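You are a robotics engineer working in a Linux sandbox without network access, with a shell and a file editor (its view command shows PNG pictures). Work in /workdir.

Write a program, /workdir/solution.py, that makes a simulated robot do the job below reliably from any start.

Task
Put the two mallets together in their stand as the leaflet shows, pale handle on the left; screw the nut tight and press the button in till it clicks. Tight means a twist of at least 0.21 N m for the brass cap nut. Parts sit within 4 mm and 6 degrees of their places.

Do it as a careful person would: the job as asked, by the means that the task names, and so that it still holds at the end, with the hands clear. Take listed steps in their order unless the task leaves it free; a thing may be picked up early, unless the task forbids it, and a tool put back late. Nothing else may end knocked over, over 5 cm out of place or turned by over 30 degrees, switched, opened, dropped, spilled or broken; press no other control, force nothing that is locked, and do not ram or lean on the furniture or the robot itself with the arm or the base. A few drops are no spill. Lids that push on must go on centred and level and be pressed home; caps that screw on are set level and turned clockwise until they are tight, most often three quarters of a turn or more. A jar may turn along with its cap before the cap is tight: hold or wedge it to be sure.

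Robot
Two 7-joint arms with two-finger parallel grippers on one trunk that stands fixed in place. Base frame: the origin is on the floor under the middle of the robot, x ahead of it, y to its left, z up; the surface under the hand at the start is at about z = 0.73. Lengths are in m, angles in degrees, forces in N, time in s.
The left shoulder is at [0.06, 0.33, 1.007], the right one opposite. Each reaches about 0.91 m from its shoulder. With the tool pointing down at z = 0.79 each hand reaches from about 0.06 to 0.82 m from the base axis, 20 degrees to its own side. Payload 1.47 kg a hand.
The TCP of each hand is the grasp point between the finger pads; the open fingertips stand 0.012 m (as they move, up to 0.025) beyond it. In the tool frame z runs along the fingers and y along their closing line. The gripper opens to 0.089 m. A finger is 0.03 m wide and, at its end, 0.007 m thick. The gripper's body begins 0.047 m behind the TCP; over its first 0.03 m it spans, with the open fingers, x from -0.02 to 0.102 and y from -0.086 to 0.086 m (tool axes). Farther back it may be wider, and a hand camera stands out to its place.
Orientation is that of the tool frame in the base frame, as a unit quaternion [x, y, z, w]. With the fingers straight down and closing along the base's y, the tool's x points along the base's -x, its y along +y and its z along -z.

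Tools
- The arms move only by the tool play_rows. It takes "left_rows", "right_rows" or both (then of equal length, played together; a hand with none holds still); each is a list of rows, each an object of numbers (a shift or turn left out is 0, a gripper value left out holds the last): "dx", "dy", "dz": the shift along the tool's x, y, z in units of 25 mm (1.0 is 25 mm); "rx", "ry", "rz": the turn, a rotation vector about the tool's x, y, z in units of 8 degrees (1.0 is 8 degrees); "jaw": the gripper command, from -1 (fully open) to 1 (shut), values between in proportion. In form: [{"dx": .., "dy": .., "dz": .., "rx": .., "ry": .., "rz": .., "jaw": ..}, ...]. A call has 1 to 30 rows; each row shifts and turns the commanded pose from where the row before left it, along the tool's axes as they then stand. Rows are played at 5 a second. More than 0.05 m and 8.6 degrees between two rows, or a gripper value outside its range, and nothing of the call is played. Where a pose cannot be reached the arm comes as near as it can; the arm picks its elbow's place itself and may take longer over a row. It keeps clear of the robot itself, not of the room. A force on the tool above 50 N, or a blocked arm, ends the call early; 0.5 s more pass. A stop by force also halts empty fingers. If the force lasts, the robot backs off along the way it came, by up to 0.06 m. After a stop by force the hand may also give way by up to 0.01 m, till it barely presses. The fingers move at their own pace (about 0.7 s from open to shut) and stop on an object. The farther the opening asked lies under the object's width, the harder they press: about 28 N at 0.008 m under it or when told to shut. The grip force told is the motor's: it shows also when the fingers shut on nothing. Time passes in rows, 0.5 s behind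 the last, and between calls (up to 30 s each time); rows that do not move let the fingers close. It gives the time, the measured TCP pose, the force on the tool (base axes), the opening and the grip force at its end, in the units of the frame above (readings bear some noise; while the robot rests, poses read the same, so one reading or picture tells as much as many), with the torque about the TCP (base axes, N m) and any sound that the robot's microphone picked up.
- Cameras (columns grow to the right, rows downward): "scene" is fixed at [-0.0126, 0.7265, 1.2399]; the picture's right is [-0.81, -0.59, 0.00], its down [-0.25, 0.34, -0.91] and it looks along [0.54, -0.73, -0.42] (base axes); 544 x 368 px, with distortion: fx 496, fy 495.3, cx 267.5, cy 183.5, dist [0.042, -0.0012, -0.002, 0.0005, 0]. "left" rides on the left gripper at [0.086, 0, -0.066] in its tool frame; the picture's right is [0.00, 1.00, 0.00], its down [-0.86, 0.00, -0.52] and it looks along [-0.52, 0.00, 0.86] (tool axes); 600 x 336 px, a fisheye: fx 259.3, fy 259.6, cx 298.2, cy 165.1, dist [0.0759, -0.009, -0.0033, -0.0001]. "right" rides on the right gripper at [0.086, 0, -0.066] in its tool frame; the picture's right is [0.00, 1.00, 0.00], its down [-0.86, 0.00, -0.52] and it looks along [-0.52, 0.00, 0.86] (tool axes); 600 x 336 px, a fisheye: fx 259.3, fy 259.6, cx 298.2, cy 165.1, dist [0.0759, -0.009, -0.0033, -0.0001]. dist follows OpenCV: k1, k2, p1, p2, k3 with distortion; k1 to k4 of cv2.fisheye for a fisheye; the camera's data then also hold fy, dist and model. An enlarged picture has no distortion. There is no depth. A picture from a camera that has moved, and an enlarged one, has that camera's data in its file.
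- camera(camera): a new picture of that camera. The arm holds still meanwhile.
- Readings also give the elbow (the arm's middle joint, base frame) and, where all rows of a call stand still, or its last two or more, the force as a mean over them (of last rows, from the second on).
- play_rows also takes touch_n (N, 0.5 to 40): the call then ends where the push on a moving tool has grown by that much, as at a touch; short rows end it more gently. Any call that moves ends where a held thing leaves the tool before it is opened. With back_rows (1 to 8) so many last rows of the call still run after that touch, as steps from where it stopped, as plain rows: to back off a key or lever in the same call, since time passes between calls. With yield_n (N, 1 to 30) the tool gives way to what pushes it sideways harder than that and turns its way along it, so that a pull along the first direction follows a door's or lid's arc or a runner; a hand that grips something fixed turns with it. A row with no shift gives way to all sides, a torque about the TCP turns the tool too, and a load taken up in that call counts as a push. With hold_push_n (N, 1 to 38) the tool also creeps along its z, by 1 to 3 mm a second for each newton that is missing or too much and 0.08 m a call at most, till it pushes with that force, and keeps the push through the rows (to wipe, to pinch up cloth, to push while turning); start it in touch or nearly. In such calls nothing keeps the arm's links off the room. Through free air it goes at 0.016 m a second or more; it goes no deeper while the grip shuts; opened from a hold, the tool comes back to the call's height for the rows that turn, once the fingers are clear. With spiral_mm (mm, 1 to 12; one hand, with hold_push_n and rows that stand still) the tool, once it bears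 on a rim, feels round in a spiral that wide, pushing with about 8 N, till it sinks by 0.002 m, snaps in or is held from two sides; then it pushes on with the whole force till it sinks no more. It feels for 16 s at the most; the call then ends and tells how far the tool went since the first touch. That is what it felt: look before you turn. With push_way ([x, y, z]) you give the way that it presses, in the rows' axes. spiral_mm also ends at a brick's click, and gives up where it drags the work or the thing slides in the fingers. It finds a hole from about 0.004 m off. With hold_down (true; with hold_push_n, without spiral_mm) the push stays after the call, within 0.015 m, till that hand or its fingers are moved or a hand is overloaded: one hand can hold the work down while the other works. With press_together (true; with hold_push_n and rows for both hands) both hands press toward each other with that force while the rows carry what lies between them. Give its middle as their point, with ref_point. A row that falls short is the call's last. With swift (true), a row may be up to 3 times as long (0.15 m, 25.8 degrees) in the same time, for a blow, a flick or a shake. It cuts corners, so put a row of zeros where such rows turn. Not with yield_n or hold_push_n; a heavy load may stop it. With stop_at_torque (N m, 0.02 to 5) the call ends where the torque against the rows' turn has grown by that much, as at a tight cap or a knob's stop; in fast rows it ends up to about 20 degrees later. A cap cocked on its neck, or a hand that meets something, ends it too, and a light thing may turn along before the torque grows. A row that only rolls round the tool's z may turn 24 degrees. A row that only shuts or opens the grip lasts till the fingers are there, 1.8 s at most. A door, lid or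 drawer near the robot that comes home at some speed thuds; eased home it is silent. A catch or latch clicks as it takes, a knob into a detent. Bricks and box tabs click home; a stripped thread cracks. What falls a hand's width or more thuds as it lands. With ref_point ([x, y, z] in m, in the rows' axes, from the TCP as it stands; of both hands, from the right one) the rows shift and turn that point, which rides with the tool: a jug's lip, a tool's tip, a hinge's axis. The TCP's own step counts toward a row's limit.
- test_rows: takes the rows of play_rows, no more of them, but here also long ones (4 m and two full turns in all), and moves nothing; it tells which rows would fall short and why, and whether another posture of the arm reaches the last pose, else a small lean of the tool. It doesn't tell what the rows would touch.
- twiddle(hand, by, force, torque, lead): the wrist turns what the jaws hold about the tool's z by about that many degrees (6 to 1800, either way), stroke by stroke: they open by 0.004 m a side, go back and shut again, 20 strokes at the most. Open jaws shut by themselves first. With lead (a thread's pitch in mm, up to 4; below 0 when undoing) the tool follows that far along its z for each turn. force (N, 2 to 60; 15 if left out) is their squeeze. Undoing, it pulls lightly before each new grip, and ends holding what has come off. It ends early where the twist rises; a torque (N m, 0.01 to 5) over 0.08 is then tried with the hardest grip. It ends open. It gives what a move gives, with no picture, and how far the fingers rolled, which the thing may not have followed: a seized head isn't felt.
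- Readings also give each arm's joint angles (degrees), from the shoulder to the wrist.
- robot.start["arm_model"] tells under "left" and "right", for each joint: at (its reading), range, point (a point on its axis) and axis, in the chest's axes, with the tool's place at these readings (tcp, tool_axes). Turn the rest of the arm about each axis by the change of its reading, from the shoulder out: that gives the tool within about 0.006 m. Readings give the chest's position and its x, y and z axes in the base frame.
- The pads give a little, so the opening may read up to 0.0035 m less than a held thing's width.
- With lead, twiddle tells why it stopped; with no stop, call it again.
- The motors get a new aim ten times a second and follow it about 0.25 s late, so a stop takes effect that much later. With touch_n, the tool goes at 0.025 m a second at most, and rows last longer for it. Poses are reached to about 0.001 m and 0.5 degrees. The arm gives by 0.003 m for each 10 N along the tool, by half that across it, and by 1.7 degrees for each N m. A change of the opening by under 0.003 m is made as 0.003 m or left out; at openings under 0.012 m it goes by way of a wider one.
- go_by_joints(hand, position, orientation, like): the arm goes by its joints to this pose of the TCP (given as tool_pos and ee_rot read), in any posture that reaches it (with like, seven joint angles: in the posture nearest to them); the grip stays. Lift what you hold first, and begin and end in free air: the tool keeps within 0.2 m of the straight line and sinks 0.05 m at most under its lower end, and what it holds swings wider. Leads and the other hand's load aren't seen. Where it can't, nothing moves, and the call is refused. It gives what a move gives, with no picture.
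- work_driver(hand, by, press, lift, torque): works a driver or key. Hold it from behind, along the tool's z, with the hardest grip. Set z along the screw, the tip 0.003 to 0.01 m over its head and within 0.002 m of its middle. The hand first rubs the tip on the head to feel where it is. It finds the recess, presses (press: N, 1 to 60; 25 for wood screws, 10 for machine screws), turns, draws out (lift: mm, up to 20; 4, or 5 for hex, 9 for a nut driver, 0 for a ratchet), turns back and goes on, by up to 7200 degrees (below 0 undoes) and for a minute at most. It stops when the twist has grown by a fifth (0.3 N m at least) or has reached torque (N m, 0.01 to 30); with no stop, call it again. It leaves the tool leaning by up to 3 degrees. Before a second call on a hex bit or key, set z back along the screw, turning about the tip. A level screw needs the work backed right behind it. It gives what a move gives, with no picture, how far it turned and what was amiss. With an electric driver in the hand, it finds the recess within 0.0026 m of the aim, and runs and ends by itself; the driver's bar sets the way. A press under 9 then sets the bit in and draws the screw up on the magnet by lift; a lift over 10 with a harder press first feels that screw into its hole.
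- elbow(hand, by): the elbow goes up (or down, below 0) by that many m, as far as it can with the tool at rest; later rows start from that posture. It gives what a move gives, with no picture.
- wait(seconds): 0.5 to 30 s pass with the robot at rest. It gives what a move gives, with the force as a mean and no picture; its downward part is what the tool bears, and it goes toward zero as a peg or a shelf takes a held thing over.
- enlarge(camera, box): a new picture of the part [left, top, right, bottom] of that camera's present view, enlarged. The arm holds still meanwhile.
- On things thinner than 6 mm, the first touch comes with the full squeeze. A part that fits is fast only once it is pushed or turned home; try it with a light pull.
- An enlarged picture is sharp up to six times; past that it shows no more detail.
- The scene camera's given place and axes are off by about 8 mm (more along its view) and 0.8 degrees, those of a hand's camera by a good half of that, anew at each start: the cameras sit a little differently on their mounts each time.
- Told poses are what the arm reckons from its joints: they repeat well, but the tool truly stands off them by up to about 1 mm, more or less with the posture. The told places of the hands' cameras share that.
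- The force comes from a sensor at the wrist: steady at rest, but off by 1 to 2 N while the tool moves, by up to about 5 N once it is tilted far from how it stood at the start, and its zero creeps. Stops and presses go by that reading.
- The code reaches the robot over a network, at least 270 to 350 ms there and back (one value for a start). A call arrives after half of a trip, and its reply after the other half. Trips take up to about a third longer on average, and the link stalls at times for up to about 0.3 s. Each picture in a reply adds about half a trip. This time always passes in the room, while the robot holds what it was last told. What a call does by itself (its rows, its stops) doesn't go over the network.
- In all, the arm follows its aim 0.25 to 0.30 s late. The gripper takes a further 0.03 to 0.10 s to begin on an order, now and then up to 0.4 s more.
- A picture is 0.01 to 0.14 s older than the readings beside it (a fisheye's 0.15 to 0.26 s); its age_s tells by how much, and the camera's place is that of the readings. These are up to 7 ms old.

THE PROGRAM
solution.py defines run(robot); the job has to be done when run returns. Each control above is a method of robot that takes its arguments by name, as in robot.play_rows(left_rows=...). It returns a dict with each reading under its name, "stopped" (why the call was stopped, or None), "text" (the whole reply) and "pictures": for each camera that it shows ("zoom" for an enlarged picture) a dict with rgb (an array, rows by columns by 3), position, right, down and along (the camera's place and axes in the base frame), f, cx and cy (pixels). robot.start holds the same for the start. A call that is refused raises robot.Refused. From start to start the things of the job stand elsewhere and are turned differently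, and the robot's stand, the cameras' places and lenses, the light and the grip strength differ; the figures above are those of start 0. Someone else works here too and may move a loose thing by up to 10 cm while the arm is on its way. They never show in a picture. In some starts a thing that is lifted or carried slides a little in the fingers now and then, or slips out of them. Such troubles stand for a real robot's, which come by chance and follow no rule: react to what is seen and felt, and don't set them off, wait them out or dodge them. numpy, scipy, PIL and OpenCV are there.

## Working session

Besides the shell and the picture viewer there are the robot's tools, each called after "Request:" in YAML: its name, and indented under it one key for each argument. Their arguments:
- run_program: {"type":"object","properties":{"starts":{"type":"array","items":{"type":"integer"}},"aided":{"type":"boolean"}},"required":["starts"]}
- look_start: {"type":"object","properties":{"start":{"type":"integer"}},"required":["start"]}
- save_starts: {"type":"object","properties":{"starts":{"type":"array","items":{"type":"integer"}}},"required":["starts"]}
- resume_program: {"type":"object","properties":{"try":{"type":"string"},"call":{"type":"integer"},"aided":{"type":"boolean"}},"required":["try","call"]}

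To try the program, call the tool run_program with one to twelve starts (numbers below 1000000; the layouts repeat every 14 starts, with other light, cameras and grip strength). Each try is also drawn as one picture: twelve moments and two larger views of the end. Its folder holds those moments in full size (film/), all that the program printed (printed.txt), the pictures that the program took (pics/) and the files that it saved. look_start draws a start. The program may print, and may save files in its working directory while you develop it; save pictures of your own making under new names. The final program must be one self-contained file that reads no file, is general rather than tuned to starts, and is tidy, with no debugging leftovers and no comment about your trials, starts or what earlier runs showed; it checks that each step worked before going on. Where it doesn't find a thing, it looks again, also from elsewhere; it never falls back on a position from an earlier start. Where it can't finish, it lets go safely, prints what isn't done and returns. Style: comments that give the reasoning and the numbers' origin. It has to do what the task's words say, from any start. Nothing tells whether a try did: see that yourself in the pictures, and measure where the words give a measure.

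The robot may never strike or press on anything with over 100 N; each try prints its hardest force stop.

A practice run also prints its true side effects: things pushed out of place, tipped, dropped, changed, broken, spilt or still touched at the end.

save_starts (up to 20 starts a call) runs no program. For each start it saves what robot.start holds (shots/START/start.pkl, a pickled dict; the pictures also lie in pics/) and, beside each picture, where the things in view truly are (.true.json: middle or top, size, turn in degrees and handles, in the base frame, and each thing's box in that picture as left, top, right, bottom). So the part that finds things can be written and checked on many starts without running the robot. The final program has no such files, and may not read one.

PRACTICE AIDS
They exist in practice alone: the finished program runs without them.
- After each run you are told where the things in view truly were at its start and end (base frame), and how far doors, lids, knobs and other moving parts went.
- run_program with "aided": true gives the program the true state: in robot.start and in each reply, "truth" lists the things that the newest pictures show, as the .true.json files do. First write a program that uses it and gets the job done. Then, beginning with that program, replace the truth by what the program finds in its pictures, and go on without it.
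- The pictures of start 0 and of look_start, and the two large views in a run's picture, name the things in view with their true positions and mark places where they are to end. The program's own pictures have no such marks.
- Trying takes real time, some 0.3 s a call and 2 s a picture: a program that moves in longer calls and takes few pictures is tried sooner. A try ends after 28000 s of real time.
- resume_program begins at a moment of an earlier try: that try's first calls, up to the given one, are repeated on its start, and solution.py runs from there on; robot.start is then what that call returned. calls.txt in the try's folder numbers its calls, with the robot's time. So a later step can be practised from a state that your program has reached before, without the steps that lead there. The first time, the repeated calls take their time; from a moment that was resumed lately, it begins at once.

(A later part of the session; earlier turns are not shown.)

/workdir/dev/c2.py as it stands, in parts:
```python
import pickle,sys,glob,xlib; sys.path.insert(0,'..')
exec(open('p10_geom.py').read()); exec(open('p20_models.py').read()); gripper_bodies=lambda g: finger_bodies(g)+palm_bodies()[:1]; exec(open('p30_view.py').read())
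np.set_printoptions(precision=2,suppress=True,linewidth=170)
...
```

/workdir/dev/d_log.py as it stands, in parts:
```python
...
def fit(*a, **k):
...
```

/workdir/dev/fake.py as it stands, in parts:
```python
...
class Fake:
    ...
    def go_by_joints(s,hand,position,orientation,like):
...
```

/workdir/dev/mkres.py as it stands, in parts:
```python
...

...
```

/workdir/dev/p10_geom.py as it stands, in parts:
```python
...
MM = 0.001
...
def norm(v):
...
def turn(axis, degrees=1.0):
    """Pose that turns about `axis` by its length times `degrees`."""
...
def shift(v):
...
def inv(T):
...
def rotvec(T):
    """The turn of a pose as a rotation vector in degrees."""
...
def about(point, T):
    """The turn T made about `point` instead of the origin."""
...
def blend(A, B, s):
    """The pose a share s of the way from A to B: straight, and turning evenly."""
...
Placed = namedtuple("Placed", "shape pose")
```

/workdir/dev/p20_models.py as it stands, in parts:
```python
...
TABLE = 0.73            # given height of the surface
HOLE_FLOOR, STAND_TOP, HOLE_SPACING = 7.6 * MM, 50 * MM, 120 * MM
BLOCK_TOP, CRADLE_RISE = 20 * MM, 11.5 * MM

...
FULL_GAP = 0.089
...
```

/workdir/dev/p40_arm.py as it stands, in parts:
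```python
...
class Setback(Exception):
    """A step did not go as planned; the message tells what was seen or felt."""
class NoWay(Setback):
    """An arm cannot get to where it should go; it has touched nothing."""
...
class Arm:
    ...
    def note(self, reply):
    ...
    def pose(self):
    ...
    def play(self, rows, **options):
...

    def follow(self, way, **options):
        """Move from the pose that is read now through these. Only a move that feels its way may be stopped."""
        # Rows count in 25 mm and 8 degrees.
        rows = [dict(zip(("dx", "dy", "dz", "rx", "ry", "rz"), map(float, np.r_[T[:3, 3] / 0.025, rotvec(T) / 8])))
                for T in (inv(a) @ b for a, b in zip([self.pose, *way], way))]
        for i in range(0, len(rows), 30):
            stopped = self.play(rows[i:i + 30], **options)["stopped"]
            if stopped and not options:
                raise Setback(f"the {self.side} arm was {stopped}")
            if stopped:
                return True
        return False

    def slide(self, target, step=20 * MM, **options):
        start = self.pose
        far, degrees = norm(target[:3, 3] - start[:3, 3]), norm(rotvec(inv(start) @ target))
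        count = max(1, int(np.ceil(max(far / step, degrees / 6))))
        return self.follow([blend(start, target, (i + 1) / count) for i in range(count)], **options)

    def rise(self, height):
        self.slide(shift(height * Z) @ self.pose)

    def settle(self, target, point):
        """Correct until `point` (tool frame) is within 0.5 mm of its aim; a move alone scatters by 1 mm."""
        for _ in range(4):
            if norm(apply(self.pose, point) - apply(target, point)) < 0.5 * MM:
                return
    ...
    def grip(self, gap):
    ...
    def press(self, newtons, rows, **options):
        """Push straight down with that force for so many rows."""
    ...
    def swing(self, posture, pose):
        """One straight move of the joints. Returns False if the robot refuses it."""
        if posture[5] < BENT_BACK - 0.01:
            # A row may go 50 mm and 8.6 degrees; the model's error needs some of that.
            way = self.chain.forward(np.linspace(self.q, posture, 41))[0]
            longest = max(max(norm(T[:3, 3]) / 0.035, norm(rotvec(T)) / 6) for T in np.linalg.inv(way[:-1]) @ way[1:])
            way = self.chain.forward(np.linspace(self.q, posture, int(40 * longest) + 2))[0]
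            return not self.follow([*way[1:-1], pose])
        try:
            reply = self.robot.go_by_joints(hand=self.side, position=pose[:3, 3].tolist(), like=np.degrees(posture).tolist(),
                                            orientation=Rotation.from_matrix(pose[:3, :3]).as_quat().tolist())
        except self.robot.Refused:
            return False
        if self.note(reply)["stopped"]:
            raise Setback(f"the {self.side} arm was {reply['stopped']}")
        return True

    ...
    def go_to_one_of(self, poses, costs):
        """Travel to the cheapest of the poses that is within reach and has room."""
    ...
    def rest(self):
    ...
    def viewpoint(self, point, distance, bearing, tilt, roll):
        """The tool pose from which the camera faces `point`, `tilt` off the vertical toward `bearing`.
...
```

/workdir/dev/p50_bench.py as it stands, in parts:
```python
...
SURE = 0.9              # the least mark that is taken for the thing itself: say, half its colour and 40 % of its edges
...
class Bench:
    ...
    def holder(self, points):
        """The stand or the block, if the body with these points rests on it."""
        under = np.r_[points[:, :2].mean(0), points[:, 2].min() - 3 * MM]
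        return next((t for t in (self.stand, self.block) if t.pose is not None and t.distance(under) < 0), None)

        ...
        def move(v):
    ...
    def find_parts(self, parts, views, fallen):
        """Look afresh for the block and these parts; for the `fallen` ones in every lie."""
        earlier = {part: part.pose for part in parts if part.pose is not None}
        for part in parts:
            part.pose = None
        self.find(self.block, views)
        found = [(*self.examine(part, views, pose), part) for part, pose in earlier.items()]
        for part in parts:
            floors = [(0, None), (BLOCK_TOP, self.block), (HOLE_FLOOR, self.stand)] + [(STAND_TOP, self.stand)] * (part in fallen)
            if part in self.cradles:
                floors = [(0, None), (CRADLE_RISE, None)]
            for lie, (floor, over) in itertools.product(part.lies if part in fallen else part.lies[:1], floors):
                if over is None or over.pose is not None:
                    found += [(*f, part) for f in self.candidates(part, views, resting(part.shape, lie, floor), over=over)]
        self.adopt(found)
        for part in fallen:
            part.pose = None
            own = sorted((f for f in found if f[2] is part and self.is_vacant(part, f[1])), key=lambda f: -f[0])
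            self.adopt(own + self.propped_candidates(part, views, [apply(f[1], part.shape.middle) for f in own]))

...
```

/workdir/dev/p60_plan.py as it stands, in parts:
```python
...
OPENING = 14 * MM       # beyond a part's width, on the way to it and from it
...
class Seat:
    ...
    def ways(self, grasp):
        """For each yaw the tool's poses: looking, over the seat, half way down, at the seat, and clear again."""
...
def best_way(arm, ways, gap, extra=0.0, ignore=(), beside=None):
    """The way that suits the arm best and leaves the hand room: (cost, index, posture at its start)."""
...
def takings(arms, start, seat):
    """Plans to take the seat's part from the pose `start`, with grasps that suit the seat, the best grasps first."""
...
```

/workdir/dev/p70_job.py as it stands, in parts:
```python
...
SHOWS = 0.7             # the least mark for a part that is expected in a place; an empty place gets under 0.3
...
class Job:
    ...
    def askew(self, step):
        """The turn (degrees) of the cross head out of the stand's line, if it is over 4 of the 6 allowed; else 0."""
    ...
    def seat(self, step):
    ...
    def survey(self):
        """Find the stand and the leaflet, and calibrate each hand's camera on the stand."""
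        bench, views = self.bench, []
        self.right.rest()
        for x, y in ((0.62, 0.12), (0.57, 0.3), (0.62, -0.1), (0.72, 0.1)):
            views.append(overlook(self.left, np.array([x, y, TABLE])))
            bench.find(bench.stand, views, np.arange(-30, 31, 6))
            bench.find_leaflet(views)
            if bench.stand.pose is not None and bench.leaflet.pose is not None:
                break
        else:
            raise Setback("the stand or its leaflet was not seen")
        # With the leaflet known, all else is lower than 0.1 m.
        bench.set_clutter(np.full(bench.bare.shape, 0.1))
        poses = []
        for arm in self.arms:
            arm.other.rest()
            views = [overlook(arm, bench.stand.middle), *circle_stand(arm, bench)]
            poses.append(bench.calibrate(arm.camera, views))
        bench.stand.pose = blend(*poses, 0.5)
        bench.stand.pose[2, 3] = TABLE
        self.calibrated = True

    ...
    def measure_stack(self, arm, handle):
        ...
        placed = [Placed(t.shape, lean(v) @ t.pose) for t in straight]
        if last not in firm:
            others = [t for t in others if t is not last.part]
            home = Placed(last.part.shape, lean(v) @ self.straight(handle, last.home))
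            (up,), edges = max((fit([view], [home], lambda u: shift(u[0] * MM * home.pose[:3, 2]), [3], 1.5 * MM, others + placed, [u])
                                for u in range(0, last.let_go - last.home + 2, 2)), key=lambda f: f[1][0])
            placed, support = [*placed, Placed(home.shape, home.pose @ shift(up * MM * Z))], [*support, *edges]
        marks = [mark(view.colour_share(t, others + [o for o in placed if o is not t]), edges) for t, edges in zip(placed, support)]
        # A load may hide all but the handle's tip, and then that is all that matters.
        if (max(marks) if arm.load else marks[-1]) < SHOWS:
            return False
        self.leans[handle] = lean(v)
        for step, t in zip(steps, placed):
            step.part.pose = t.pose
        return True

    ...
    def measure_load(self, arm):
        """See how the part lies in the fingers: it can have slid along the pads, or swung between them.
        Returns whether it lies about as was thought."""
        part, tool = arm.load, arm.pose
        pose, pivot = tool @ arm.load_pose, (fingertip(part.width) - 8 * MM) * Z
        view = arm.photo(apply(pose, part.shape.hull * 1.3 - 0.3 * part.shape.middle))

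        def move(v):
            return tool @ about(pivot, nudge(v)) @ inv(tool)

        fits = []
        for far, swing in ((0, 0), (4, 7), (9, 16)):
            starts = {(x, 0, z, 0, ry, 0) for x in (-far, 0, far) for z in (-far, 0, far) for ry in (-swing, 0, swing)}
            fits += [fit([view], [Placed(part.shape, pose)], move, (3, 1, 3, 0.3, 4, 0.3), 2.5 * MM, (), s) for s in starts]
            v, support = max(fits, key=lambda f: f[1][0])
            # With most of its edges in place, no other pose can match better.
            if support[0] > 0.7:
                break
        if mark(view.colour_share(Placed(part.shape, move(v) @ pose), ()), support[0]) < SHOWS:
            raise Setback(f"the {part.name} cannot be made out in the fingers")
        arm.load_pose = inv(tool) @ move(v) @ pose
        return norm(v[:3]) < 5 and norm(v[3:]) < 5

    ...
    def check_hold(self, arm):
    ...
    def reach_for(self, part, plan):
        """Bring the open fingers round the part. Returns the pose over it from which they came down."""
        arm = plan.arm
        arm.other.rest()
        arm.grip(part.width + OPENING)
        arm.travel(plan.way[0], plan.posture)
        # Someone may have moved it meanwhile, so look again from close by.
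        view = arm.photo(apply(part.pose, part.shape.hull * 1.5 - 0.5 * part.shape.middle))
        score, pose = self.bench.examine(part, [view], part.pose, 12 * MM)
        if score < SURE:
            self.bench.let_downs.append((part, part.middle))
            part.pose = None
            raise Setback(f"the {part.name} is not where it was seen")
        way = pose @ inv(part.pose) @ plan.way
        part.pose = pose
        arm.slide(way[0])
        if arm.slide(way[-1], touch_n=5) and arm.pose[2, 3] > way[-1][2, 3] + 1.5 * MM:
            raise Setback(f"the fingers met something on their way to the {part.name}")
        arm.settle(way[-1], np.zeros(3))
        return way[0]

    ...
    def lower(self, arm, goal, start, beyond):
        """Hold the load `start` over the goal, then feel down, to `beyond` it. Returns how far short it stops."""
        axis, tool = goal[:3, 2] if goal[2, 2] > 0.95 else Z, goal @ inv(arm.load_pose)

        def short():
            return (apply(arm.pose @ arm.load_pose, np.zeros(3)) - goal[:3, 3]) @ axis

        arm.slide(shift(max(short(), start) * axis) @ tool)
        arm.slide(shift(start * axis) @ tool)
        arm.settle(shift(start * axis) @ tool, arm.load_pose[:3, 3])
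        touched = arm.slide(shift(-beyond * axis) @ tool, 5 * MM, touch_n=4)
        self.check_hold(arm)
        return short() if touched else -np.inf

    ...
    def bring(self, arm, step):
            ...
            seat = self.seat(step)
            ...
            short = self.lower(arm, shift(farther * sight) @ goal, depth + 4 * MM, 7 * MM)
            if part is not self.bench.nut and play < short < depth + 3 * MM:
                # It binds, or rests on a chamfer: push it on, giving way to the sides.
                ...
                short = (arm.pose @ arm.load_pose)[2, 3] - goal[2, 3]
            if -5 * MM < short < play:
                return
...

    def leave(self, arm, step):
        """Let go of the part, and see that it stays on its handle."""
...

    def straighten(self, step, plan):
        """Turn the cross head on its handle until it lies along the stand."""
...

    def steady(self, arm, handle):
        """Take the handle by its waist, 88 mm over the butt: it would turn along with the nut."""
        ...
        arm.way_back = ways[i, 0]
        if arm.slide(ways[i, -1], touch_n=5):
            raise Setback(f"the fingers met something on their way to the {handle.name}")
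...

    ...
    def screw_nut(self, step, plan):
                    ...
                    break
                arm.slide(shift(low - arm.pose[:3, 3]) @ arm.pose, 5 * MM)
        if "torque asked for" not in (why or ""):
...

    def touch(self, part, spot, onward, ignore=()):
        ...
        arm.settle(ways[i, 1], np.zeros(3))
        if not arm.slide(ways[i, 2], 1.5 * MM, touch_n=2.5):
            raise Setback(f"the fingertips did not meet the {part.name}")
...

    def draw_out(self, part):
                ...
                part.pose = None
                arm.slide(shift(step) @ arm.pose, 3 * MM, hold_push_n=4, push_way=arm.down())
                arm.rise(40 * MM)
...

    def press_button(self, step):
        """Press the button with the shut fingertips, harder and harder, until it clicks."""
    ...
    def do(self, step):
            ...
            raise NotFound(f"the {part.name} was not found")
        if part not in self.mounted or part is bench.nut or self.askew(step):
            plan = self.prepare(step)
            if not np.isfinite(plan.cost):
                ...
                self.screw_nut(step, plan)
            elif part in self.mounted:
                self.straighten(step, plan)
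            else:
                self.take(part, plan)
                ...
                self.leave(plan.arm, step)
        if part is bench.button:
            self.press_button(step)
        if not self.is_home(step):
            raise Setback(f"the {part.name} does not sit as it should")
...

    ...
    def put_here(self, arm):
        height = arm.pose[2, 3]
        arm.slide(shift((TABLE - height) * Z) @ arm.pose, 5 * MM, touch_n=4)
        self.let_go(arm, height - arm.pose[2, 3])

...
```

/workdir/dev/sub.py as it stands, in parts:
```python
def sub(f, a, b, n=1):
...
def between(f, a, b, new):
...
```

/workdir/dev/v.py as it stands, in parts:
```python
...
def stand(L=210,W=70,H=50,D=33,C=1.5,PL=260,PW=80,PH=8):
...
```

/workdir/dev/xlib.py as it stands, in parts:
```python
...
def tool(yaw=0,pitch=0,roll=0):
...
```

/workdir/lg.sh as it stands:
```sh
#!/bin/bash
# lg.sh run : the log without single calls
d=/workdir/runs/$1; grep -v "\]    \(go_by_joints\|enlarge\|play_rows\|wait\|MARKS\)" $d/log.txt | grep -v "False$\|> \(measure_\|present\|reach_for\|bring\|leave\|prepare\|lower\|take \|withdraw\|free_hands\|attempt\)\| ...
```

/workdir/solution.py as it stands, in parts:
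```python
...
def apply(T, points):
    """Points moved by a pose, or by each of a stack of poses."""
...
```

```bash
cd /workdir/dev; cat > /tmp/e.py <<'E'
from sub import *
between('p40_arm.py','    def follow(self, way','    def rise(self','''    def follow(self, way, **options):
        """Move from the pose that is read now through these. Returns why the move was stopped, or None."""
        # Rows count in 25 mm and 8 degrees.
        rows = [dict(zip(("dx", "dy", "dz", "rx", "ry", "rz"), map(float, np.r_[T[:3, 3] / 0.025, rotvec(T) / 8])))
                for T in (inv(a) @ b for a, b in zip([self.pose, *way], way))]
        for i in range(0, len(rows), 30):
            if stopped := self.play(rows[i:i + 30], **options)["stopped"]:
                return stopped
        return None

    def feel(self, target, step=20 * MM, **options):
        """A straight move in rows of that length. Returns why it was stopped, or None."""
        start = self.pose
        far, degrees = norm(target[:3, 3] - start[:3, 3]), norm(rotvec(inv(start) @ target))
        count = max(1, int(np.ceil(max(far / step, degrees / 2))))
        return self.follow([blend(start, target, (i + 1) / count) for i in range(count)], **options)

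    def slide(self, target):
        """A straight move that should meet nothing.

        A stop takes 0.25 s, and across the tool each mm adds 7 N. Watching for a touch keeps the tool to 25 mm a
        second, so a mishap ends at about 55 N. One stop alone may come of a load that is being taken off the tool."""
        if self.feel(target, touch_n=12) and self.feel(target, 2 * MM, touch_n=8):
            raise Setback(f"the {self.side} hand has run into something")

''')
sub('p40_arm.py','''            return not self.follow([*way[1:-1], pose])
        try:
            reply = self.robot.go_by_joints(hand=self.side, position=pose[:3, 3].tolist(), like=np.degrees(posture).tolist(),
                                            orientation=Rotation.from_matrix(pose[:3, :3]).as_quat().tolist())
        except self.robot.Refused:
            return False
        if self.note(reply)["stopped"]:
            raise Setback(f"the {self.side} arm was {reply['stopped']}")
''','''            stopped = self.follow([*way[1:-1], pose])
        else:
            try:
                stopped = self.note(self.robot.go_by_joints(
                    hand=self.side, position=pose[:3, 3].tolist(), like=np.degrees(posture).tolist(),
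                    orientation=Rotation.from_matrix(pose[:3, :3]).as_quat().tolist()))["stopped"]
            except self.robot.Refused:
                return False
        if stopped:
            raise Setback(f"the {self.side} arm was {stopped}")
''')
f='p70_job.py'
sub(f,'if arm.slide(way[-1], touch_n=5)','if arm.feel(way[-1], touch_n=5)')
sub(f,'if arm.slide(ways[i, -1], touch_n=5)','if arm.feel(ways[i, -1], touch_n=5)')
sub(f,'arm.slide(shift(low - arm.pose[:3, 3]) @ arm.pose, 5 * MM)','arm.slide(shift(low - arm.pose[:3, 3]) @ arm.pose)')
sub(f,'if not arm.slide(ways[i, 2], 1.5','if not arm.feel(ways[i, 2], 1.5')
sub(f,'arm.slide(shift(step) @ arm.pose, 3 * MM','arm.feel(shift(step) @ arm.pose, 3 * MM')
sub(f,'arm.slide(shift((TABLE - height) * Z) @ arm.pose, 5 * MM','arm.feel(shift((TABLE - height) * Z) @ arm.pose, 3 * MM')
sub(f,'''        touched = arm.slide(shift(-beyond * axis) @ tool, 5 * MM, touch_n=4)
''','''        # Where the way is short, so are the rows: at 10 mm a second the push ends at about 12 N.
        touched = arm.feel(shift(-beyond * axis) @ tool, (5 if start > 20 * MM else 2) * MM, touch_n=4)
''')
between(f,'''            if part is not self.bench.nut and play < short''','''            if -5 * MM < short < play:''','''            if part is not self.bench.nut and 1.5 * MM < short < depth + 3 * MM:
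                # It binds, or rests on a chamfer: push it on, giving way to the sides.
                arm.press(8, 25, yield_n=2)
                self.check_hold(arm)
            if part is self.bench.button:
                # A peg that has met the rim gives way in the fingers, and then seems to be in.
                with contextlib.suppress(Setback):
                    self.measure_load(arm)
            if np.isfinite(short):
                short = (arm.pose @ arm.load_pose)[2, 3] - goal[2, 3]
''')
sub(f,'''            fits += [fit([view], [Placed(part.shape, pose)], move, (3, 1, 3, 0.3, 4, 0.3), 2.5 * MM, (), s) for s in starts]''',
'''            fits += [fit([view], [Placed(part.shape, pose)], move, (3, 1, 3, 0.3, 4, 0.3), 2.5 * MM, self.mounted, s) for s in starts]''')
sub(f,'Placed(part.shape, move(v) @ pose), ()), support[0])','Placed(part.shape, move(v) @ pose), self.mounted), support[0])')
sub(f,'''        # A load may hide all but the handle's tip, and then that is all that matters.
        if (max(marks) if arm.load else marks[-1]) < SHOWS:
''','''        # A load may hide all but the handle's tip, and then that is all that matters. The nut and the button
        # may have toppled where they stood, so that a good deal of their colour is there all the same.
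        if (max(marks) if arm.load else marks[-1]) < (SHOWS if last in firm else SURE):
''')
sub(f,'''        arm.other.rest()
        arm.grip(FULL_GAP)
        arm.go_to_one_of([arm.viewpoint(point, distance, bearing, tilt, 0) for distance, bearing, tilt in options],
                         np.array([10 * distance + abs(bearing) / 30 - tilt / 15 for distance, bearing, tilt in options]))''',
'''        # Each time from another side, so that one misleading glint or shadow does not settle the matter.
        side = (-15, 0, -30, 15)[self.stocks % 4]
        arm.other.rest()
        arm.grip(FULL_GAP)
        arm.go_to_one_of([arm.viewpoint(point, distance, bearing, tilt, 0) for distance, bearing, tilt in options],
                         np.array([10 * distance + abs(bearing - side) / 30 - tilt / 15 for distance, bearing, tilt in options]))''')
between(f,'    def straighten(self','    def steady(','''    def straighten(self, step):
        """Turn the cross head on its handle until it lies along the stand."""
        part = step.part

        def way_on(plan):
            turns = [about(part.middle, turn(Z, -share * self.askew(step))) for share in np.linspace(0, 1, 6)]
            return np.array([[T @ plan.way[-1] for T in turns] + [turns[-1] @ pose for pose in plan.way[-2::-1]]])

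        plan = next((plan for plan in takings(self.arms, part.pose, self.seat(step))
                     if np.isfinite(best_way(plan.arm, way_on(plan), part.width + OPENING, ignore=[part])[0])), None)
        if plan is None:
            raise NoWay(f"no hand has room to turn the {part.name}")
        self.reach_for(part, plan)
        plan.arm.grip(0)
        plan.arm.slide(about(part.middle, turn(Z, -self.askew(step))) @ plan.arm.pose)
        self.leave(plan.arm, step)

''')
sub(f,'''        if part not in self.mounted or part is bench.nut or self.askew(step):
''','''        if part not in self.mounted or part is bench.nut:
''')
sub(f,'''            elif part in self.mounted:
                self.straighten(step, plan)
''','')
sub(f,'''        if part is bench.button:
            self.press_button(step)
''','''        if self.askew(step):
            self.straighten(step)
        if part is bench.button:
            self.press_button(step)
''')
f='p50_bench.py'
sub(f,'''        """The stand or the block, if the body with these points rests on it."""''','''        """The stand, the block or the cross head, if the body with these points rests on it."""''')
sub(f,'for t in (self.stand, self.block) if','for t in (self.stand, self.block, self.cross) if')
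sub(f,'''            floors = [(0, None), (BLOCK_TOP, self.block), (HOLE_FLOOR, self.stand)] + [(STAND_TOP, self.stand)] * (part in fallen)
''','''            floors = [(0, None), (BLOCK_TOP, self.block), (HOLE_FLOOR, self.stand)]
            if part in fallen:
                floors += [(STAND_TOP, self.stand), (CROSS_TOP, self.cross)]
''')
sub('p20_models.py','BLOCK_TOP, CRADLE_RISE = 20 * MM, 11.5 * MM','BLOCK_TOP, CRADLE_RISE, CROSS_TOP = 20 * MM, 11.5 * MM, HOLE_FLOOR + 180 * MM')
E
PYTHONPATH=. python3 /tmp/e.py; grep -n "slide(.*,.*MM)$\|slide(.*touch_n\|slide(.*hold" p*.py | grep -v "shift((seat" ; python3 mkres.py 032_start32 301; ../mk.sh d_log.py d_res.py; ls ../runs/036_start143/dbg*; head -3 ../runs/036_start143/calls.txt; grep -c . ../runs/036_start143/calls.txt
```

```text
../runs/036_start143/dbg0061.pkl
../runs/036_start143/dbg0076.pkl
../runs/036_start143/dbg0118.pkl
../runs/036_start143/dbg0175.pkl
../runs/036_start143/dbg0193.pkl
1 3.4 s go_by_joints
2 5.8 s go_by_joints
3 9.7 s go_by_joints
616
```

Request:
resume_program:
  try: "032_start32"
  call: 301
  aided: true

```text
start 32: the program ran to its end; ended at 1686 s after 280 calls; force stops 0; side effects: none; picture: runs/037_start32/film.png
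truly, at the start (base frame, m): pale studded handle middle [0.532, 0.348, 0.758], turned -91.0 degrees; brass ferrule middle [0.621, -0.121, 0.757], turned -114.0 degrees; dark tapered head middle [0.713, -0.173, 0.767], turned -48.0 degrees; brown bored handle middle [0.514, 0.418, 0.758], turned -91.0 degrees; brass ferrule middle [0.6, -0.167, 0.757], turned -114.0 degrees; pale cross head middle [0.459, -0.022, 0.753], turned 65.0 degrees; brass cap nut middle [0.581, -0.21, 0.758], turned -114.0 degrees; dark wooden button middle [0.546, 0.012, 0.742], turned 24.0 degrees; fittings block middle [0.591, -0.187, 0.74], turned -114.0 degrees; pale segment middle [0.547, -0.469, 0.741], turned -82.0 degrees; pale segment middle [0.475, -0.469, 0.741], turned -80.0 degrees; red segment middle [0.547, -0.547, 0.741], turned -115.0 degrees; handle cradle middle [0.493, 0.383, 0.741], turned -91.0 degrees; pale segment middle [0.475, -0.547, 0.741], turned -106.0 degrees; clear press plate middle [0.687, -0.55, 0.742], turned -90.0 degrees; pale segment middle [0.547, -0.625, 0.741], turned -108.0 degrees
truly, at the end (base frame, m): pale studded handle middle [0.625, 0.179, 0.847], turned -22.0 degrees; brass ferrule middle [0.625, 0.179, 0.865], turned 169.0 degrees; dark tapered head middle [0.625, 0.179, 0.909], turned -97.0 degrees; brown bored handle middle [0.624, 0.06, 0.828], turned -45.0 degrees; brass ferrule middle [0.624, 0.059, 0.865], turned -116.0 degrees; pale cross head middle [0.624, 0.06, 0.895], turned 88.0 degrees; brass cap nut middle [0.625, 0.179, 0.955], turned -131.0 degrees; dark wooden button middle [0.918, -0.129, 0.742], turned -103.0 degrees; handle cradle middle [0.493, 0.383, 0.741], turned -91.0 degrees; pale segment middle [0.475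, -0.469, 0.741], turned -80.0 degrees; pale segment middle [0.547, -0.469, 0.741], turned -82.0 degrees; pale segment middle [0.475, -0.547, 0.741], turned -106.0 degrees; red segment middle [0.547, -0.547, 0.741], turned -115.0 degrees; dark segment middle [0.475, -0.625, 0.741], turned -91.0 degrees; fittings block middle [0.591, -0.187, 0.74], turned -114.0 degrees
Setback: the button does not show in its place.
Setback: the button is not where it was seen.
Setback: no arm could take the button as it lay.
Setback: no arm could take the button as it lay.
Setback: no arm could take the button as it lay.
Setback: no arm could take the button as it lay.
Setback: no arm could take the button as it lay.
Setback: no arm could take the button as it lay.
Setback: no arm could take the button as it lay.
Setback: no arm could take the button as it lay.
Setback: no arm could take the button as it lay.
Setback: no arm could take the button as it lay.
Not done: button.
calls 278 time 1686.2 cpu 432
```

```bash
cd /workdir; ./lg.sh 037_start32 190 | grep -v "^\[[0-9]* [0-9]*s\] \(pale\|brown\|first\|second\|dark\|cap\|cross\|fittings\)" | sed -n 8,42p;  n=$(grep "SETBACK leave" runs/037_start32/log.txt | head -1 | sed 's/\[\([0-9]*\).*/\1/'); sed -n "/^\[$((n-10)) /,/^\[$((n)) /p" runs/037_start32/log.txt | grep "play_rows\|go_by" | sed 's/np.float64//g; s/array//g; s/ cpu[0-9]*//; s/  */ /g' | cut -c1-180; ls runs/037_start32/ov*
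```

```text
[15 830s] > take_stock
[30 869s] button (([0.5464, 0.0129, 0.7426]), 0, 0, ' err [ 0.4 -0.1 0.6] tilt 0')
[30 869s] > do button
[30 869s] < prepare plan(3.38 left tilt 15 at [-11.5 -0. 36.1])
[34 908s] EXAMINE button mark 1.49 (c0.77 e0.72) moved [-0.3 -0.1 -0.5] err [ 0.1 -0.2 0.1] tilt 0
[43 927s] LOAD button mark 1.07 (c0.39 e0.74) [-0.7 -0.9 0.1 -0.4 -0.4 -0.1] 1 err [ 0.1 -0.3 -0.3] tilt 1
[44 927s] STACK brown handle True mark 1.43 (c0.86 e0.59) [-1. 0.3 -1. -0. 0. -1.8] [0.37 0. 0.59] [] lean [0. 0.03] err [ 0.6 -0. -1.4] tilt 0
[47 937s] < lower 0.0038
[49 943s] LOAD button mark 1.23 (c0.41 e0.92) [ 0.4 0.7 0.2 -0. 0.3 -0. ] 1 err [ 0.7 -0.2 -0.4] tilt 0
[50 945s] EVENT play_rows left [0.6269 0.0574 0.9513] thud 
[52 948s] STACK brown handle False mark 0.11 (c0.02 e0.18) [-0.8 0.2 -1.6 0. -0.1 -1.6] [0.58 0. 0.49] [5.8] lean [0. 0.03] err [-293.4 189. 181.1] tilt 180
[52 948s] < SETBACK leave the button does not show in its place
[53 958s] > inspect
[54 960s] ROUTE left [ 24. 20. -0. 92. 8. 54. -27.] [ 1. 6. 0. 163. -31. -66. 6.] 30 0.025 4 11.0s
[61 984s] STACK pale handle True mark 1.20 (c0.59 e0.60) [ 0.4 0.4 0.8 0.3 -0.1 -0. ] [0.62 0.67 0.74] [0.1] lean [-0.12 -0.27] err [0.7 0. 1. ] tilt 0
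[62 984s] STACK brown handle False mark 0.05 (c0.00 e0.32) [ 1.4 -0.5 -0.9 0. -0.5 -1.6] [0.41 0.59 0.63] [1.1] lean [0. 0.03] err [-293.4 189. 181.1] tilt 180
[62 984s] > unmount button
[63 984s] STACK brown handle True mark 1.48 (c0.86 e0.64) [ 1.4 -0.5 -0.9 0. -0.5 -1.6] [0.39 0.6 0.64] [] lean [-0.51 -0.01] err [ 1.7 -0.9 -1.3] tilt 0
[63 984s] > take_stock
[76 1027s] button (([ 0.9192, -0.1276, 0.7408]), -173, 55, ' err [ 1.2 1.4 -1.2] tilt 180')
[76 1027s] > do button
[76 1027s] > detour button seat(button [0.6255 0.0591 0.9107]) <class 'contextlib.nullcontext'> inf
[76 1027s] < detour (plan(6.44 right tilt 55 at [-11. 0. 38.7]), seat(button [ 0.504 -0.096 0.736]))
[82 1069s] EXAMINE button mark 0.89 (c0.66 e0.30) moved [ 1.4 -1.4 -0. ] err [ 2.6 -0. -1.2] tilt 180
[82 1069s] < SETBACK reach_for the button is not where it was seen
[83 1072s] > inspect
[89 1086s] STACK pale handle True mark 1.18 (c0.60 e0.58) [0.3 0. 0.4 0.2 0. 0. ] [0.58 0.73 0.67] [0.2] lean [ 0.02 -0.21] err [ 1.1 -0.1 0.7] tilt 0
[90 1086s] STACK brown handle False mark 0.13 (c0.01 e0.29) [ 1.5 0.5 -0.5 0.1 -0.5 -1.5] [0.63 0.74 0.49] [0.9] lean [-0.51 -0.01] err [-292.5 188.1 174.2] tilt 180
[90 1086s] > unmount button
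[91 1086s] STACK brown handle True mark 1.31 (c0.86 e0.50) [ 1.5 0.5 -0.6 0.1 -0.5 -1.5] [0.44 0.75 0.5 ] [] lean [-0.5 -0.13] err [ 1.8 -0.2 -1. ] tilt 0
[91 1086s] > take_stock
[105 1129s] button (([ 0.9188, -0.1291, 0.7425]), 180, 180, ' err [ 0.8 -0.1 0.5] tilt 180')
[105 1129s] > do button
[105 1129s] > detour button seat(button [0.6257 0.0597 0.911 ]) <class 'contextlib.nullcontext'> inf
[105 1129s] < prepare plan(inf None tilt False at False)
[42 927s] go_by_joints left {} [0.6024 0.0844 0.9663] (([ 24., 15., -1., 103., 9., 50., -30.]),) F [0.3, -0.9, -0.2] M [0.13, 0.02, -0.03] gap 0.0277 27.4 
[45 934s] play_rows left {'left_rows': 2, 'touch_n': 12} [0.6265 0.0585 0.9659] F [0.4, -0.7, -0.2] M [0.14, 0.04, -0.02] gap 0.0277 28.2 
[46 935s] play_rows left {'left_rows': 1, 'touch_n': 12} [0.6259 0.0575 0.9588] F [0.5, -1.0, -0.2] M [0.17, 0.05, -0.02] gap 0.0277 27.7 
[47 937s] play_rows left {'left_rows': 9, 'touch_n': 4} [0.6262 0.058 0.9525] F [0.7, -0.6, 0.3] M [0.12, 0.06, -0.02] gap 0.0277 28.3 stopped in row 7 (left hand): the force on th
[48 943s] play_rows left {'left_rows': 25, 'hold_push_n': 8, 'yield_n': 2} [0.627 0.0574 0.9513] F [0.1, -0.5, 7.9] M [0.18, 0.06, -0.01] gap 0.0277 28.3 
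[50 945s] EVENT play_rows left [0.6269 0.0574 0.9513] thud 
[50 945s] play_rows left {'left_rows': 1} [0.6269 0.0574 0.9513] F [0.2, -0.8, 0.3] M [0.15, 0.01, 0.0] gap 0.0418 0.0 thud 
[51 948s] play_rows left {'left_rows': 2, 'touch_n': 12} [0.6259 0.0579 0.9831] F [0.5, -0.9, -0.3] M [0.15, 0.05, -0.03] gap 0.0418 0.0 
runs/037_start32/ov0013.png
runs/037_start32/ov0014.png
runs/037_start32/ov0015.png
runs/037_start32/ov0034.png
runs/037_start32/ov0043.png
runs/037_start32/ov0044.png
runs/037_start32/ov0049.png
runs/037_start32/ov0052.png
runs/037_start32/ov0061.png
runs/037_start32/ov0062.png
runs/037_start32/ov0063.png
runs/037_start32/ov0082.png
runs/037_start32/ov0089.png
runs/037_start32/ov0090.png
runs/037_start32/ov0091.png
runs/037_start32/ov0110.png
runs/037_start32/ov0111.png
runs/037_start32/ov0129.png
runs/037_start32/ov0130.png
runs/037_start32/ov0148.png
runs/037_start32/ov0149.png
runs/037_start32/ov0166.png
runs/037_start32/ov0167.png
runs/037_start32/ov0185.png
runs/037_start32/ov0186.png
runs/037_start32/ov0205.png
runs/037_start32/ov0206.png
runs/037_start32/ov0224.png
runs/037_start32/ov0225.png
runs/037_start32/ov0242.png
runs/037_start32/ov0243.png
runs/037_start32/ov0262.png
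runs/037_start32/ov0263.png
```

```bash
cd /workdir/dev; sed -n '345,349p' ../runs/037_start32/calls.txt; cat > /tmp/x.py <<'E'
import numpy as np
from scipy.spatial.transform import Rotation as R
def run(robot):
    s='left'; r=robot.start
    def show(tag):
        print(tag, r[s+'_tool_pos'], r[s+'_wrist_force'], r[s+'_finger_gap'], r.get('heard') or '', (r.get('stopped') or '')[:40])
    def truth():
        t=robot.camera(camera=s)['truth']; print('   ', [(u['centre'],u.get('tilt')) for u in t if u['name'] in('dark wooden button','pale cross head')])
    def down(mm):
        v=R.from_quat(r[s+'_ee_rot']).inv().apply([0,0,-mm/25.])
        return robot.play_rows(**{s+'_rows':[dict(dx=v[0],dy=v[1],dz=v[2]),{},{},{}]})
    show('start'); truth()
    r=down(3); show('d')
    for i in range(14):
        r=down(1); show('d')
        if r[s+'_wrist_force'][2]>26: break
    truth()
    for i in range(9):
        r=down(-1); show('u')
    truth()
E
cp /tmp/x.py ../solution.py
```

```text
345 926.8 s go_by_joints
346 927.2 s enlarge
347 928.1 s enlarge
348 933.5 s play_rows
349 934.7 s play_rows
```

Request:
resume_program:
  try: "037_start32"
  call: 347
  aided: true

```text
start 32: the program ran to its end; ended at 972 s after 27 calls; force stops 0; side effects: joiner button is still touched; picture: runs/038_start32/film.png
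truly, at the start (base frame, m): pale studded handle middle [0.532, 0.348, 0.758], turned -91.0 degrees; brass ferrule middle [0.621, -0.121, 0.757], turned -114.0 degrees; dark tapered head middle [0.713, -0.173, 0.767], turned -48.0 degrees; brown bored handle middle [0.514, 0.418, 0.758], turned -91.0 degrees; brass ferrule middle [0.6, -0.167, 0.757], turned -114.0 degrees; pale cross head middle [0.459, -0.022, 0.753], turned 65.0 degrees; brass cap nut middle [0.581, -0.21, 0.758], turned -114.0 degrees; dark wooden button middle [0.546, 0.012, 0.742], turned 24.0 degrees; fittings block middle [0.591, -0.187, 0.74], turned -114.0 degrees; pale segment middle [0.547, -0.469, 0.741], turned -82.0 degrees; pale segment middle [0.475, -0.469, 0.741], turned -80.0 degrees; red segment middle [0.547, -0.547, 0.741], turned -115.0 degrees; handle cradle middle [0.493, 0.383, 0.741], turned -91.0 degrees; pale segment middle [0.475, -0.547, 0.741], turned -106.0 degrees; clear press plate middle [0.687, -0.55, 0.742], turned -90.0 degrees; pale segment middle [0.547, -0.625, 0.741], turned -108.0 degrees
truly, at the end (base frame, m): pale studded handle middle [0.625, 0.179, 0.847], turned -22.0 degrees; brass ferrule middle [0.625, 0.179, 0.865], turned 169.0 degrees; dark tapered head middle [0.625, 0.179, 0.909], turned -97.0 degrees; brown bored handle middle [0.625, 0.06, 0.828], turned -45.0 degrees; brass ferrule middle [0.625, 0.06, 0.865], turned -116.0 degrees; pale cross head middle [0.624, 0.06, 0.895], turned 88.0 degrees; brass cap nut middle [0.625, 0.179, 0.955], turned -131.0 degrees; dark wooden button middle [0.6, 0.087, 0.933], turned 38.0 degrees; mallet leaflet middle [0.835, 0.214, 0.863], turned -85.0 degrees; fittings block middle [0.591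, -0.187, 0.74], turned -114.0 degrees; pale segment middle [0.475, -0.469, 0.741], turned -80.0 degrees; pale segment middle [0.547, -0.469, 0.741], turned -82.0 degrees; pale segment middle [0.475, -0.547, 0.741], turned -106.0 degrees; handle cradle middle [0.493, 0.383, 0.741], turned -91.0 degrees; red segment middle [0.547, -0.547, 0.741], turned -115.0 degrees; dark segment middle [0.475, -0.625, 0.741], turned -91.0 degrees
start [0.6029, 0.0852, 0.9663] [0.5, -1.0, -0.1] 0.0277  
    [([0.624, 0.06, 0.895], 0), ([0.601, 0.087, 0.941], 1)]
d [0.6029, 0.0851, 0.9631] [0.3, -1.0, 0.0] 0.0277  
d [0.6029, 0.0852, 0.9622] [0.4, -0.9, -0.2] 0.0277  
d [0.6029, 0.0849, 0.9611] [0.4, -0.8, -0.1] 0.0277  
d [0.6017, 0.0855, 0.9605] [0.3, -0.7, -0.1] 0.0277  
d [0.6017, 0.0855, 0.9591] [0.4, -0.8, 0.0] 0.0277  
d [0.6016, 0.0854, 0.9581] [0.2, -0.8, 0.1] 0.0277  
d [0.602, 0.0855, 0.9572] [0.5, -0.8, 0.0] 0.0277  
d [0.602, 0.0856, 0.9561] [0.4, -0.6, -0.1] 0.0277  
d [0.602, 0.0853, 0.9552] [0.3, -0.6, 0.0] 0.0277  
d [0.602, 0.0857, 0.954] [0.3, -0.7, 0.1] 0.0277  
d [0.6017, 0.0855, 0.9532] [0.4, -0.9, -0.2] 0.0277  
d [0.6019, 0.0855, 0.952] [0.6, -0.8, 0.0] 0.0277  
d [0.6019, 0.0854, 0.9509] [0.7, -0.7, -0.1] 0.0277  
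d [0.6018, 0.0857, 0.9503] [0.3, -0.7, -0.1] 0.0277  
d [0.6019, 0.0854, 0.9492] [0.6, -0.9, -0.1] 0.0277  
    [([0.624, 0.06, 0.895], 0), ([0.6, 0.087, 0.924], 1)]
u [0.602, 0.0855, 0.9502] [0.2, -0.9, -0.3] 0.0277  
u [0.6019, 0.0854, 0.9511] [0.3, -0.9, -0.1] 0.0277  
u [0.602, 0.0855, 0.9522] [0.1, -0.8, -0.1] 0.0277  
u [0.6018, 0.0856, 0.9531] [0.2, -0.8, 0.0] 0.0277  
u [0.6019, 0.0856, 0.954] [0.3, -0.6, -0.1] 0.0277  
u [0.602, 0.0857, 0.9548] [0.2, -0.5, -0.1] 0.0277  
u [0.6019, 0.0857, 0.9559] [0.4, -0.7, 0.2] 0.0277  
u [0.6018, 0.0856, 0.957] [0.7, -0.7, -0.1] 0.0277  
u [0.6018, 0.0857, 0.9579] [0.6, -0.4, -0.2] 0.0277  
    [([0.624, 0.06, 0.895], 0), ([0.6, 0.087, 0.933], 1)]
```

Request:
resume_program:
  try: "037_start32"
  call: 349
  aided: true

```text
start 32: the program ran to its end; ended at 978 s after 27 calls; force stops 0; side effects: joiner button is still touched; picture: runs/039_start32/film.png
truly, at the start (base frame, m): pale studded handle middle [0.532, 0.348, 0.758], turned -91.0 degrees; brass ferrule middle [0.621, -0.121, 0.757], turned -114.0 degrees; dark tapered head middle [0.713, -0.173, 0.767], turned -48.0 degrees; brown bored handle middle [0.514, 0.418, 0.758], turned -91.0 degrees; brass ferrule middle [0.6, -0.167, 0.757], turned -114.0 degrees; pale cross head middle [0.459, -0.022, 0.753], turned 65.0 degrees; brass cap nut middle [0.581, -0.21, 0.758], turned -114.0 degrees; dark wooden button middle [0.546, 0.012, 0.742], turned 24.0 degrees; fittings block middle [0.591, -0.187, 0.74], turned -114.0 degrees; pale segment middle [0.547, -0.469, 0.741], turned -82.0 degrees; pale segment middle [0.475, -0.469, 0.741], turned -80.0 degrees; red segment middle [0.547, -0.547, 0.741], turned -115.0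 degrees; handle cradle middle [0.493, 0.383, 0.741], turned -91.0 degrees; pale segment middle [0.475, -0.547, 0.741], turned -106.0 degrees; clear press plate middle [0.687, -0.55, 0.742], turned -90.0 degrees; pale segment middle [0.547, -0.625, 0.741], turned -108.0 degrees
truly, at the end (base frame, m): pale studded handle middle [0.625, 0.179, 0.847], turned -22.0 degrees; brass ferrule middle [0.625, 0.179, 0.865], turned 169.0 degrees; dark tapered head middle [0.625, 0.179, 0.909], turned -97.0 degrees; brown bored handle middle [0.624, 0.059, 0.829], turned -45.0 degrees; brass ferrule middle [0.624, 0.06, 0.866], turned -116.0 degrees; pale cross head middle [0.624, 0.059, 0.896], turned 89.0 degrees; brass cap nut middle [0.625, 0.179, 0.955], turned -131.0 degrees; dark wooden button middle [0.624, 0.059, 0.925], turned 38.0 degrees; mallet leaflet middle [0.835, 0.214, 0.863], turned -85.0 degrees; fittings block middle [0.591, -0.187, 0.74], turned -114.0 degrees; pale segment middle [0.475, -0.469, 0.741], turned -80.0 degrees; pale segment middle [0.547, -0.469, 0.741], turned -82.0 degrees; pale segment middle [0.475, -0.547, 0.741], turned -106.0 degrees; handle cradle middle [0.493, 0.383, 0.741], turned -91.0 degrees; red segment middle [0.547, -0.547, 0.741], turned -115.0 degrees; dark segment middle [0.475, -0.625, 0.741], turned -91.0 degrees
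start [0.6259, 0.0576, 0.9586] [0.5, -1.0, -0.2] 0.0277  
    [([0.624, 0.06, 0.895], 0), ([0.624, 0.059, 0.934], 1)]
d [0.6261, 0.0578, 0.9559] [0.4, -0.7, -0.1] 0.0277  
d [0.6261, 0.0579, 0.955] [0.5, -1.1, 0.1] 0.0277  
d [0.6262, 0.0576, 0.9541] [0.7, -0.8, 0.4] 0.0277  
d [0.6262, 0.0577, 0.9537] [0.7, -0.9, 1.6] 0.0277  
d [0.6262, 0.0579, 0.9532] [0.7, -0.7, 2.9] 0.0277  
d [0.626, 0.0582, 0.953] [0.7, -0.6, 3.1] 0.0277  
d [0.6262, 0.0579, 0.9528] [0.5, -0.5, 4.0] 0.0277  
d [0.6259, 0.058, 0.9525] [0.8, -0.5, 5.1] 0.0277  
d [0.6263, 0.0577, 0.9519] [0.6, -0.4, 5.6] 0.0277  
d [0.6263, 0.0577, 0.9519] [0.6, -0.6, 6.6] 0.0277  
d [0.6265, 0.0576, 0.9516] [0.5, -0.4, 7.5] 0.0277  
d [0.6266, 0.0578, 0.9488] [0.4, -0.4, 5.6] 0.0277  
d [0.6266, 0.0578, 0.9487] [0.3, -0.4, 6.6] 0.0277  
d [0.6268, 0.0576, 0.9487] [0.4, -0.5, 7.5] 0.0277  
d [0.6267, 0.0575, 0.9487] [0.5, -0.4, 8.6] 0.0277  
    [([0.625, 0.059, 0.895], 0), ([0.625, 0.059, 0.923], 0)]
u [0.6269, 0.0574, 0.9486] [0.2, -0.3, 7.7] 0.0277  
u [0.6264, 0.0578, 0.9486] [0.4, -0.6, 6.6] 0.0277  
u [0.6263, 0.0579, 0.9486] [0.5, -0.5, 5.5] 0.0277  
u [0.6261, 0.058, 0.9486] [0.7, -0.6, 4.4] 0.0277  
u [0.6258, 0.0582, 0.9484] [0.9, -0.5, 3.3] 0.0277  
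u [0.6259, 0.0582, 0.9484] [0.8, -0.6, 2.6] 0.0277  
u [0.6259, 0.0582, 0.9485] [0.7, -0.7, 0.5] 0.0277  
u [0.6258, 0.0582, 0.9485] [0.4, -0.5, -2.3] 0.0277  
u [0.6259, 0.0581, 0.9498] [0.5, -0.5, -2.7] 0.0277  
    [([0.624, 0.059, 0.896], 0), ([0.624, 0.059, 0.925], 1)]
```

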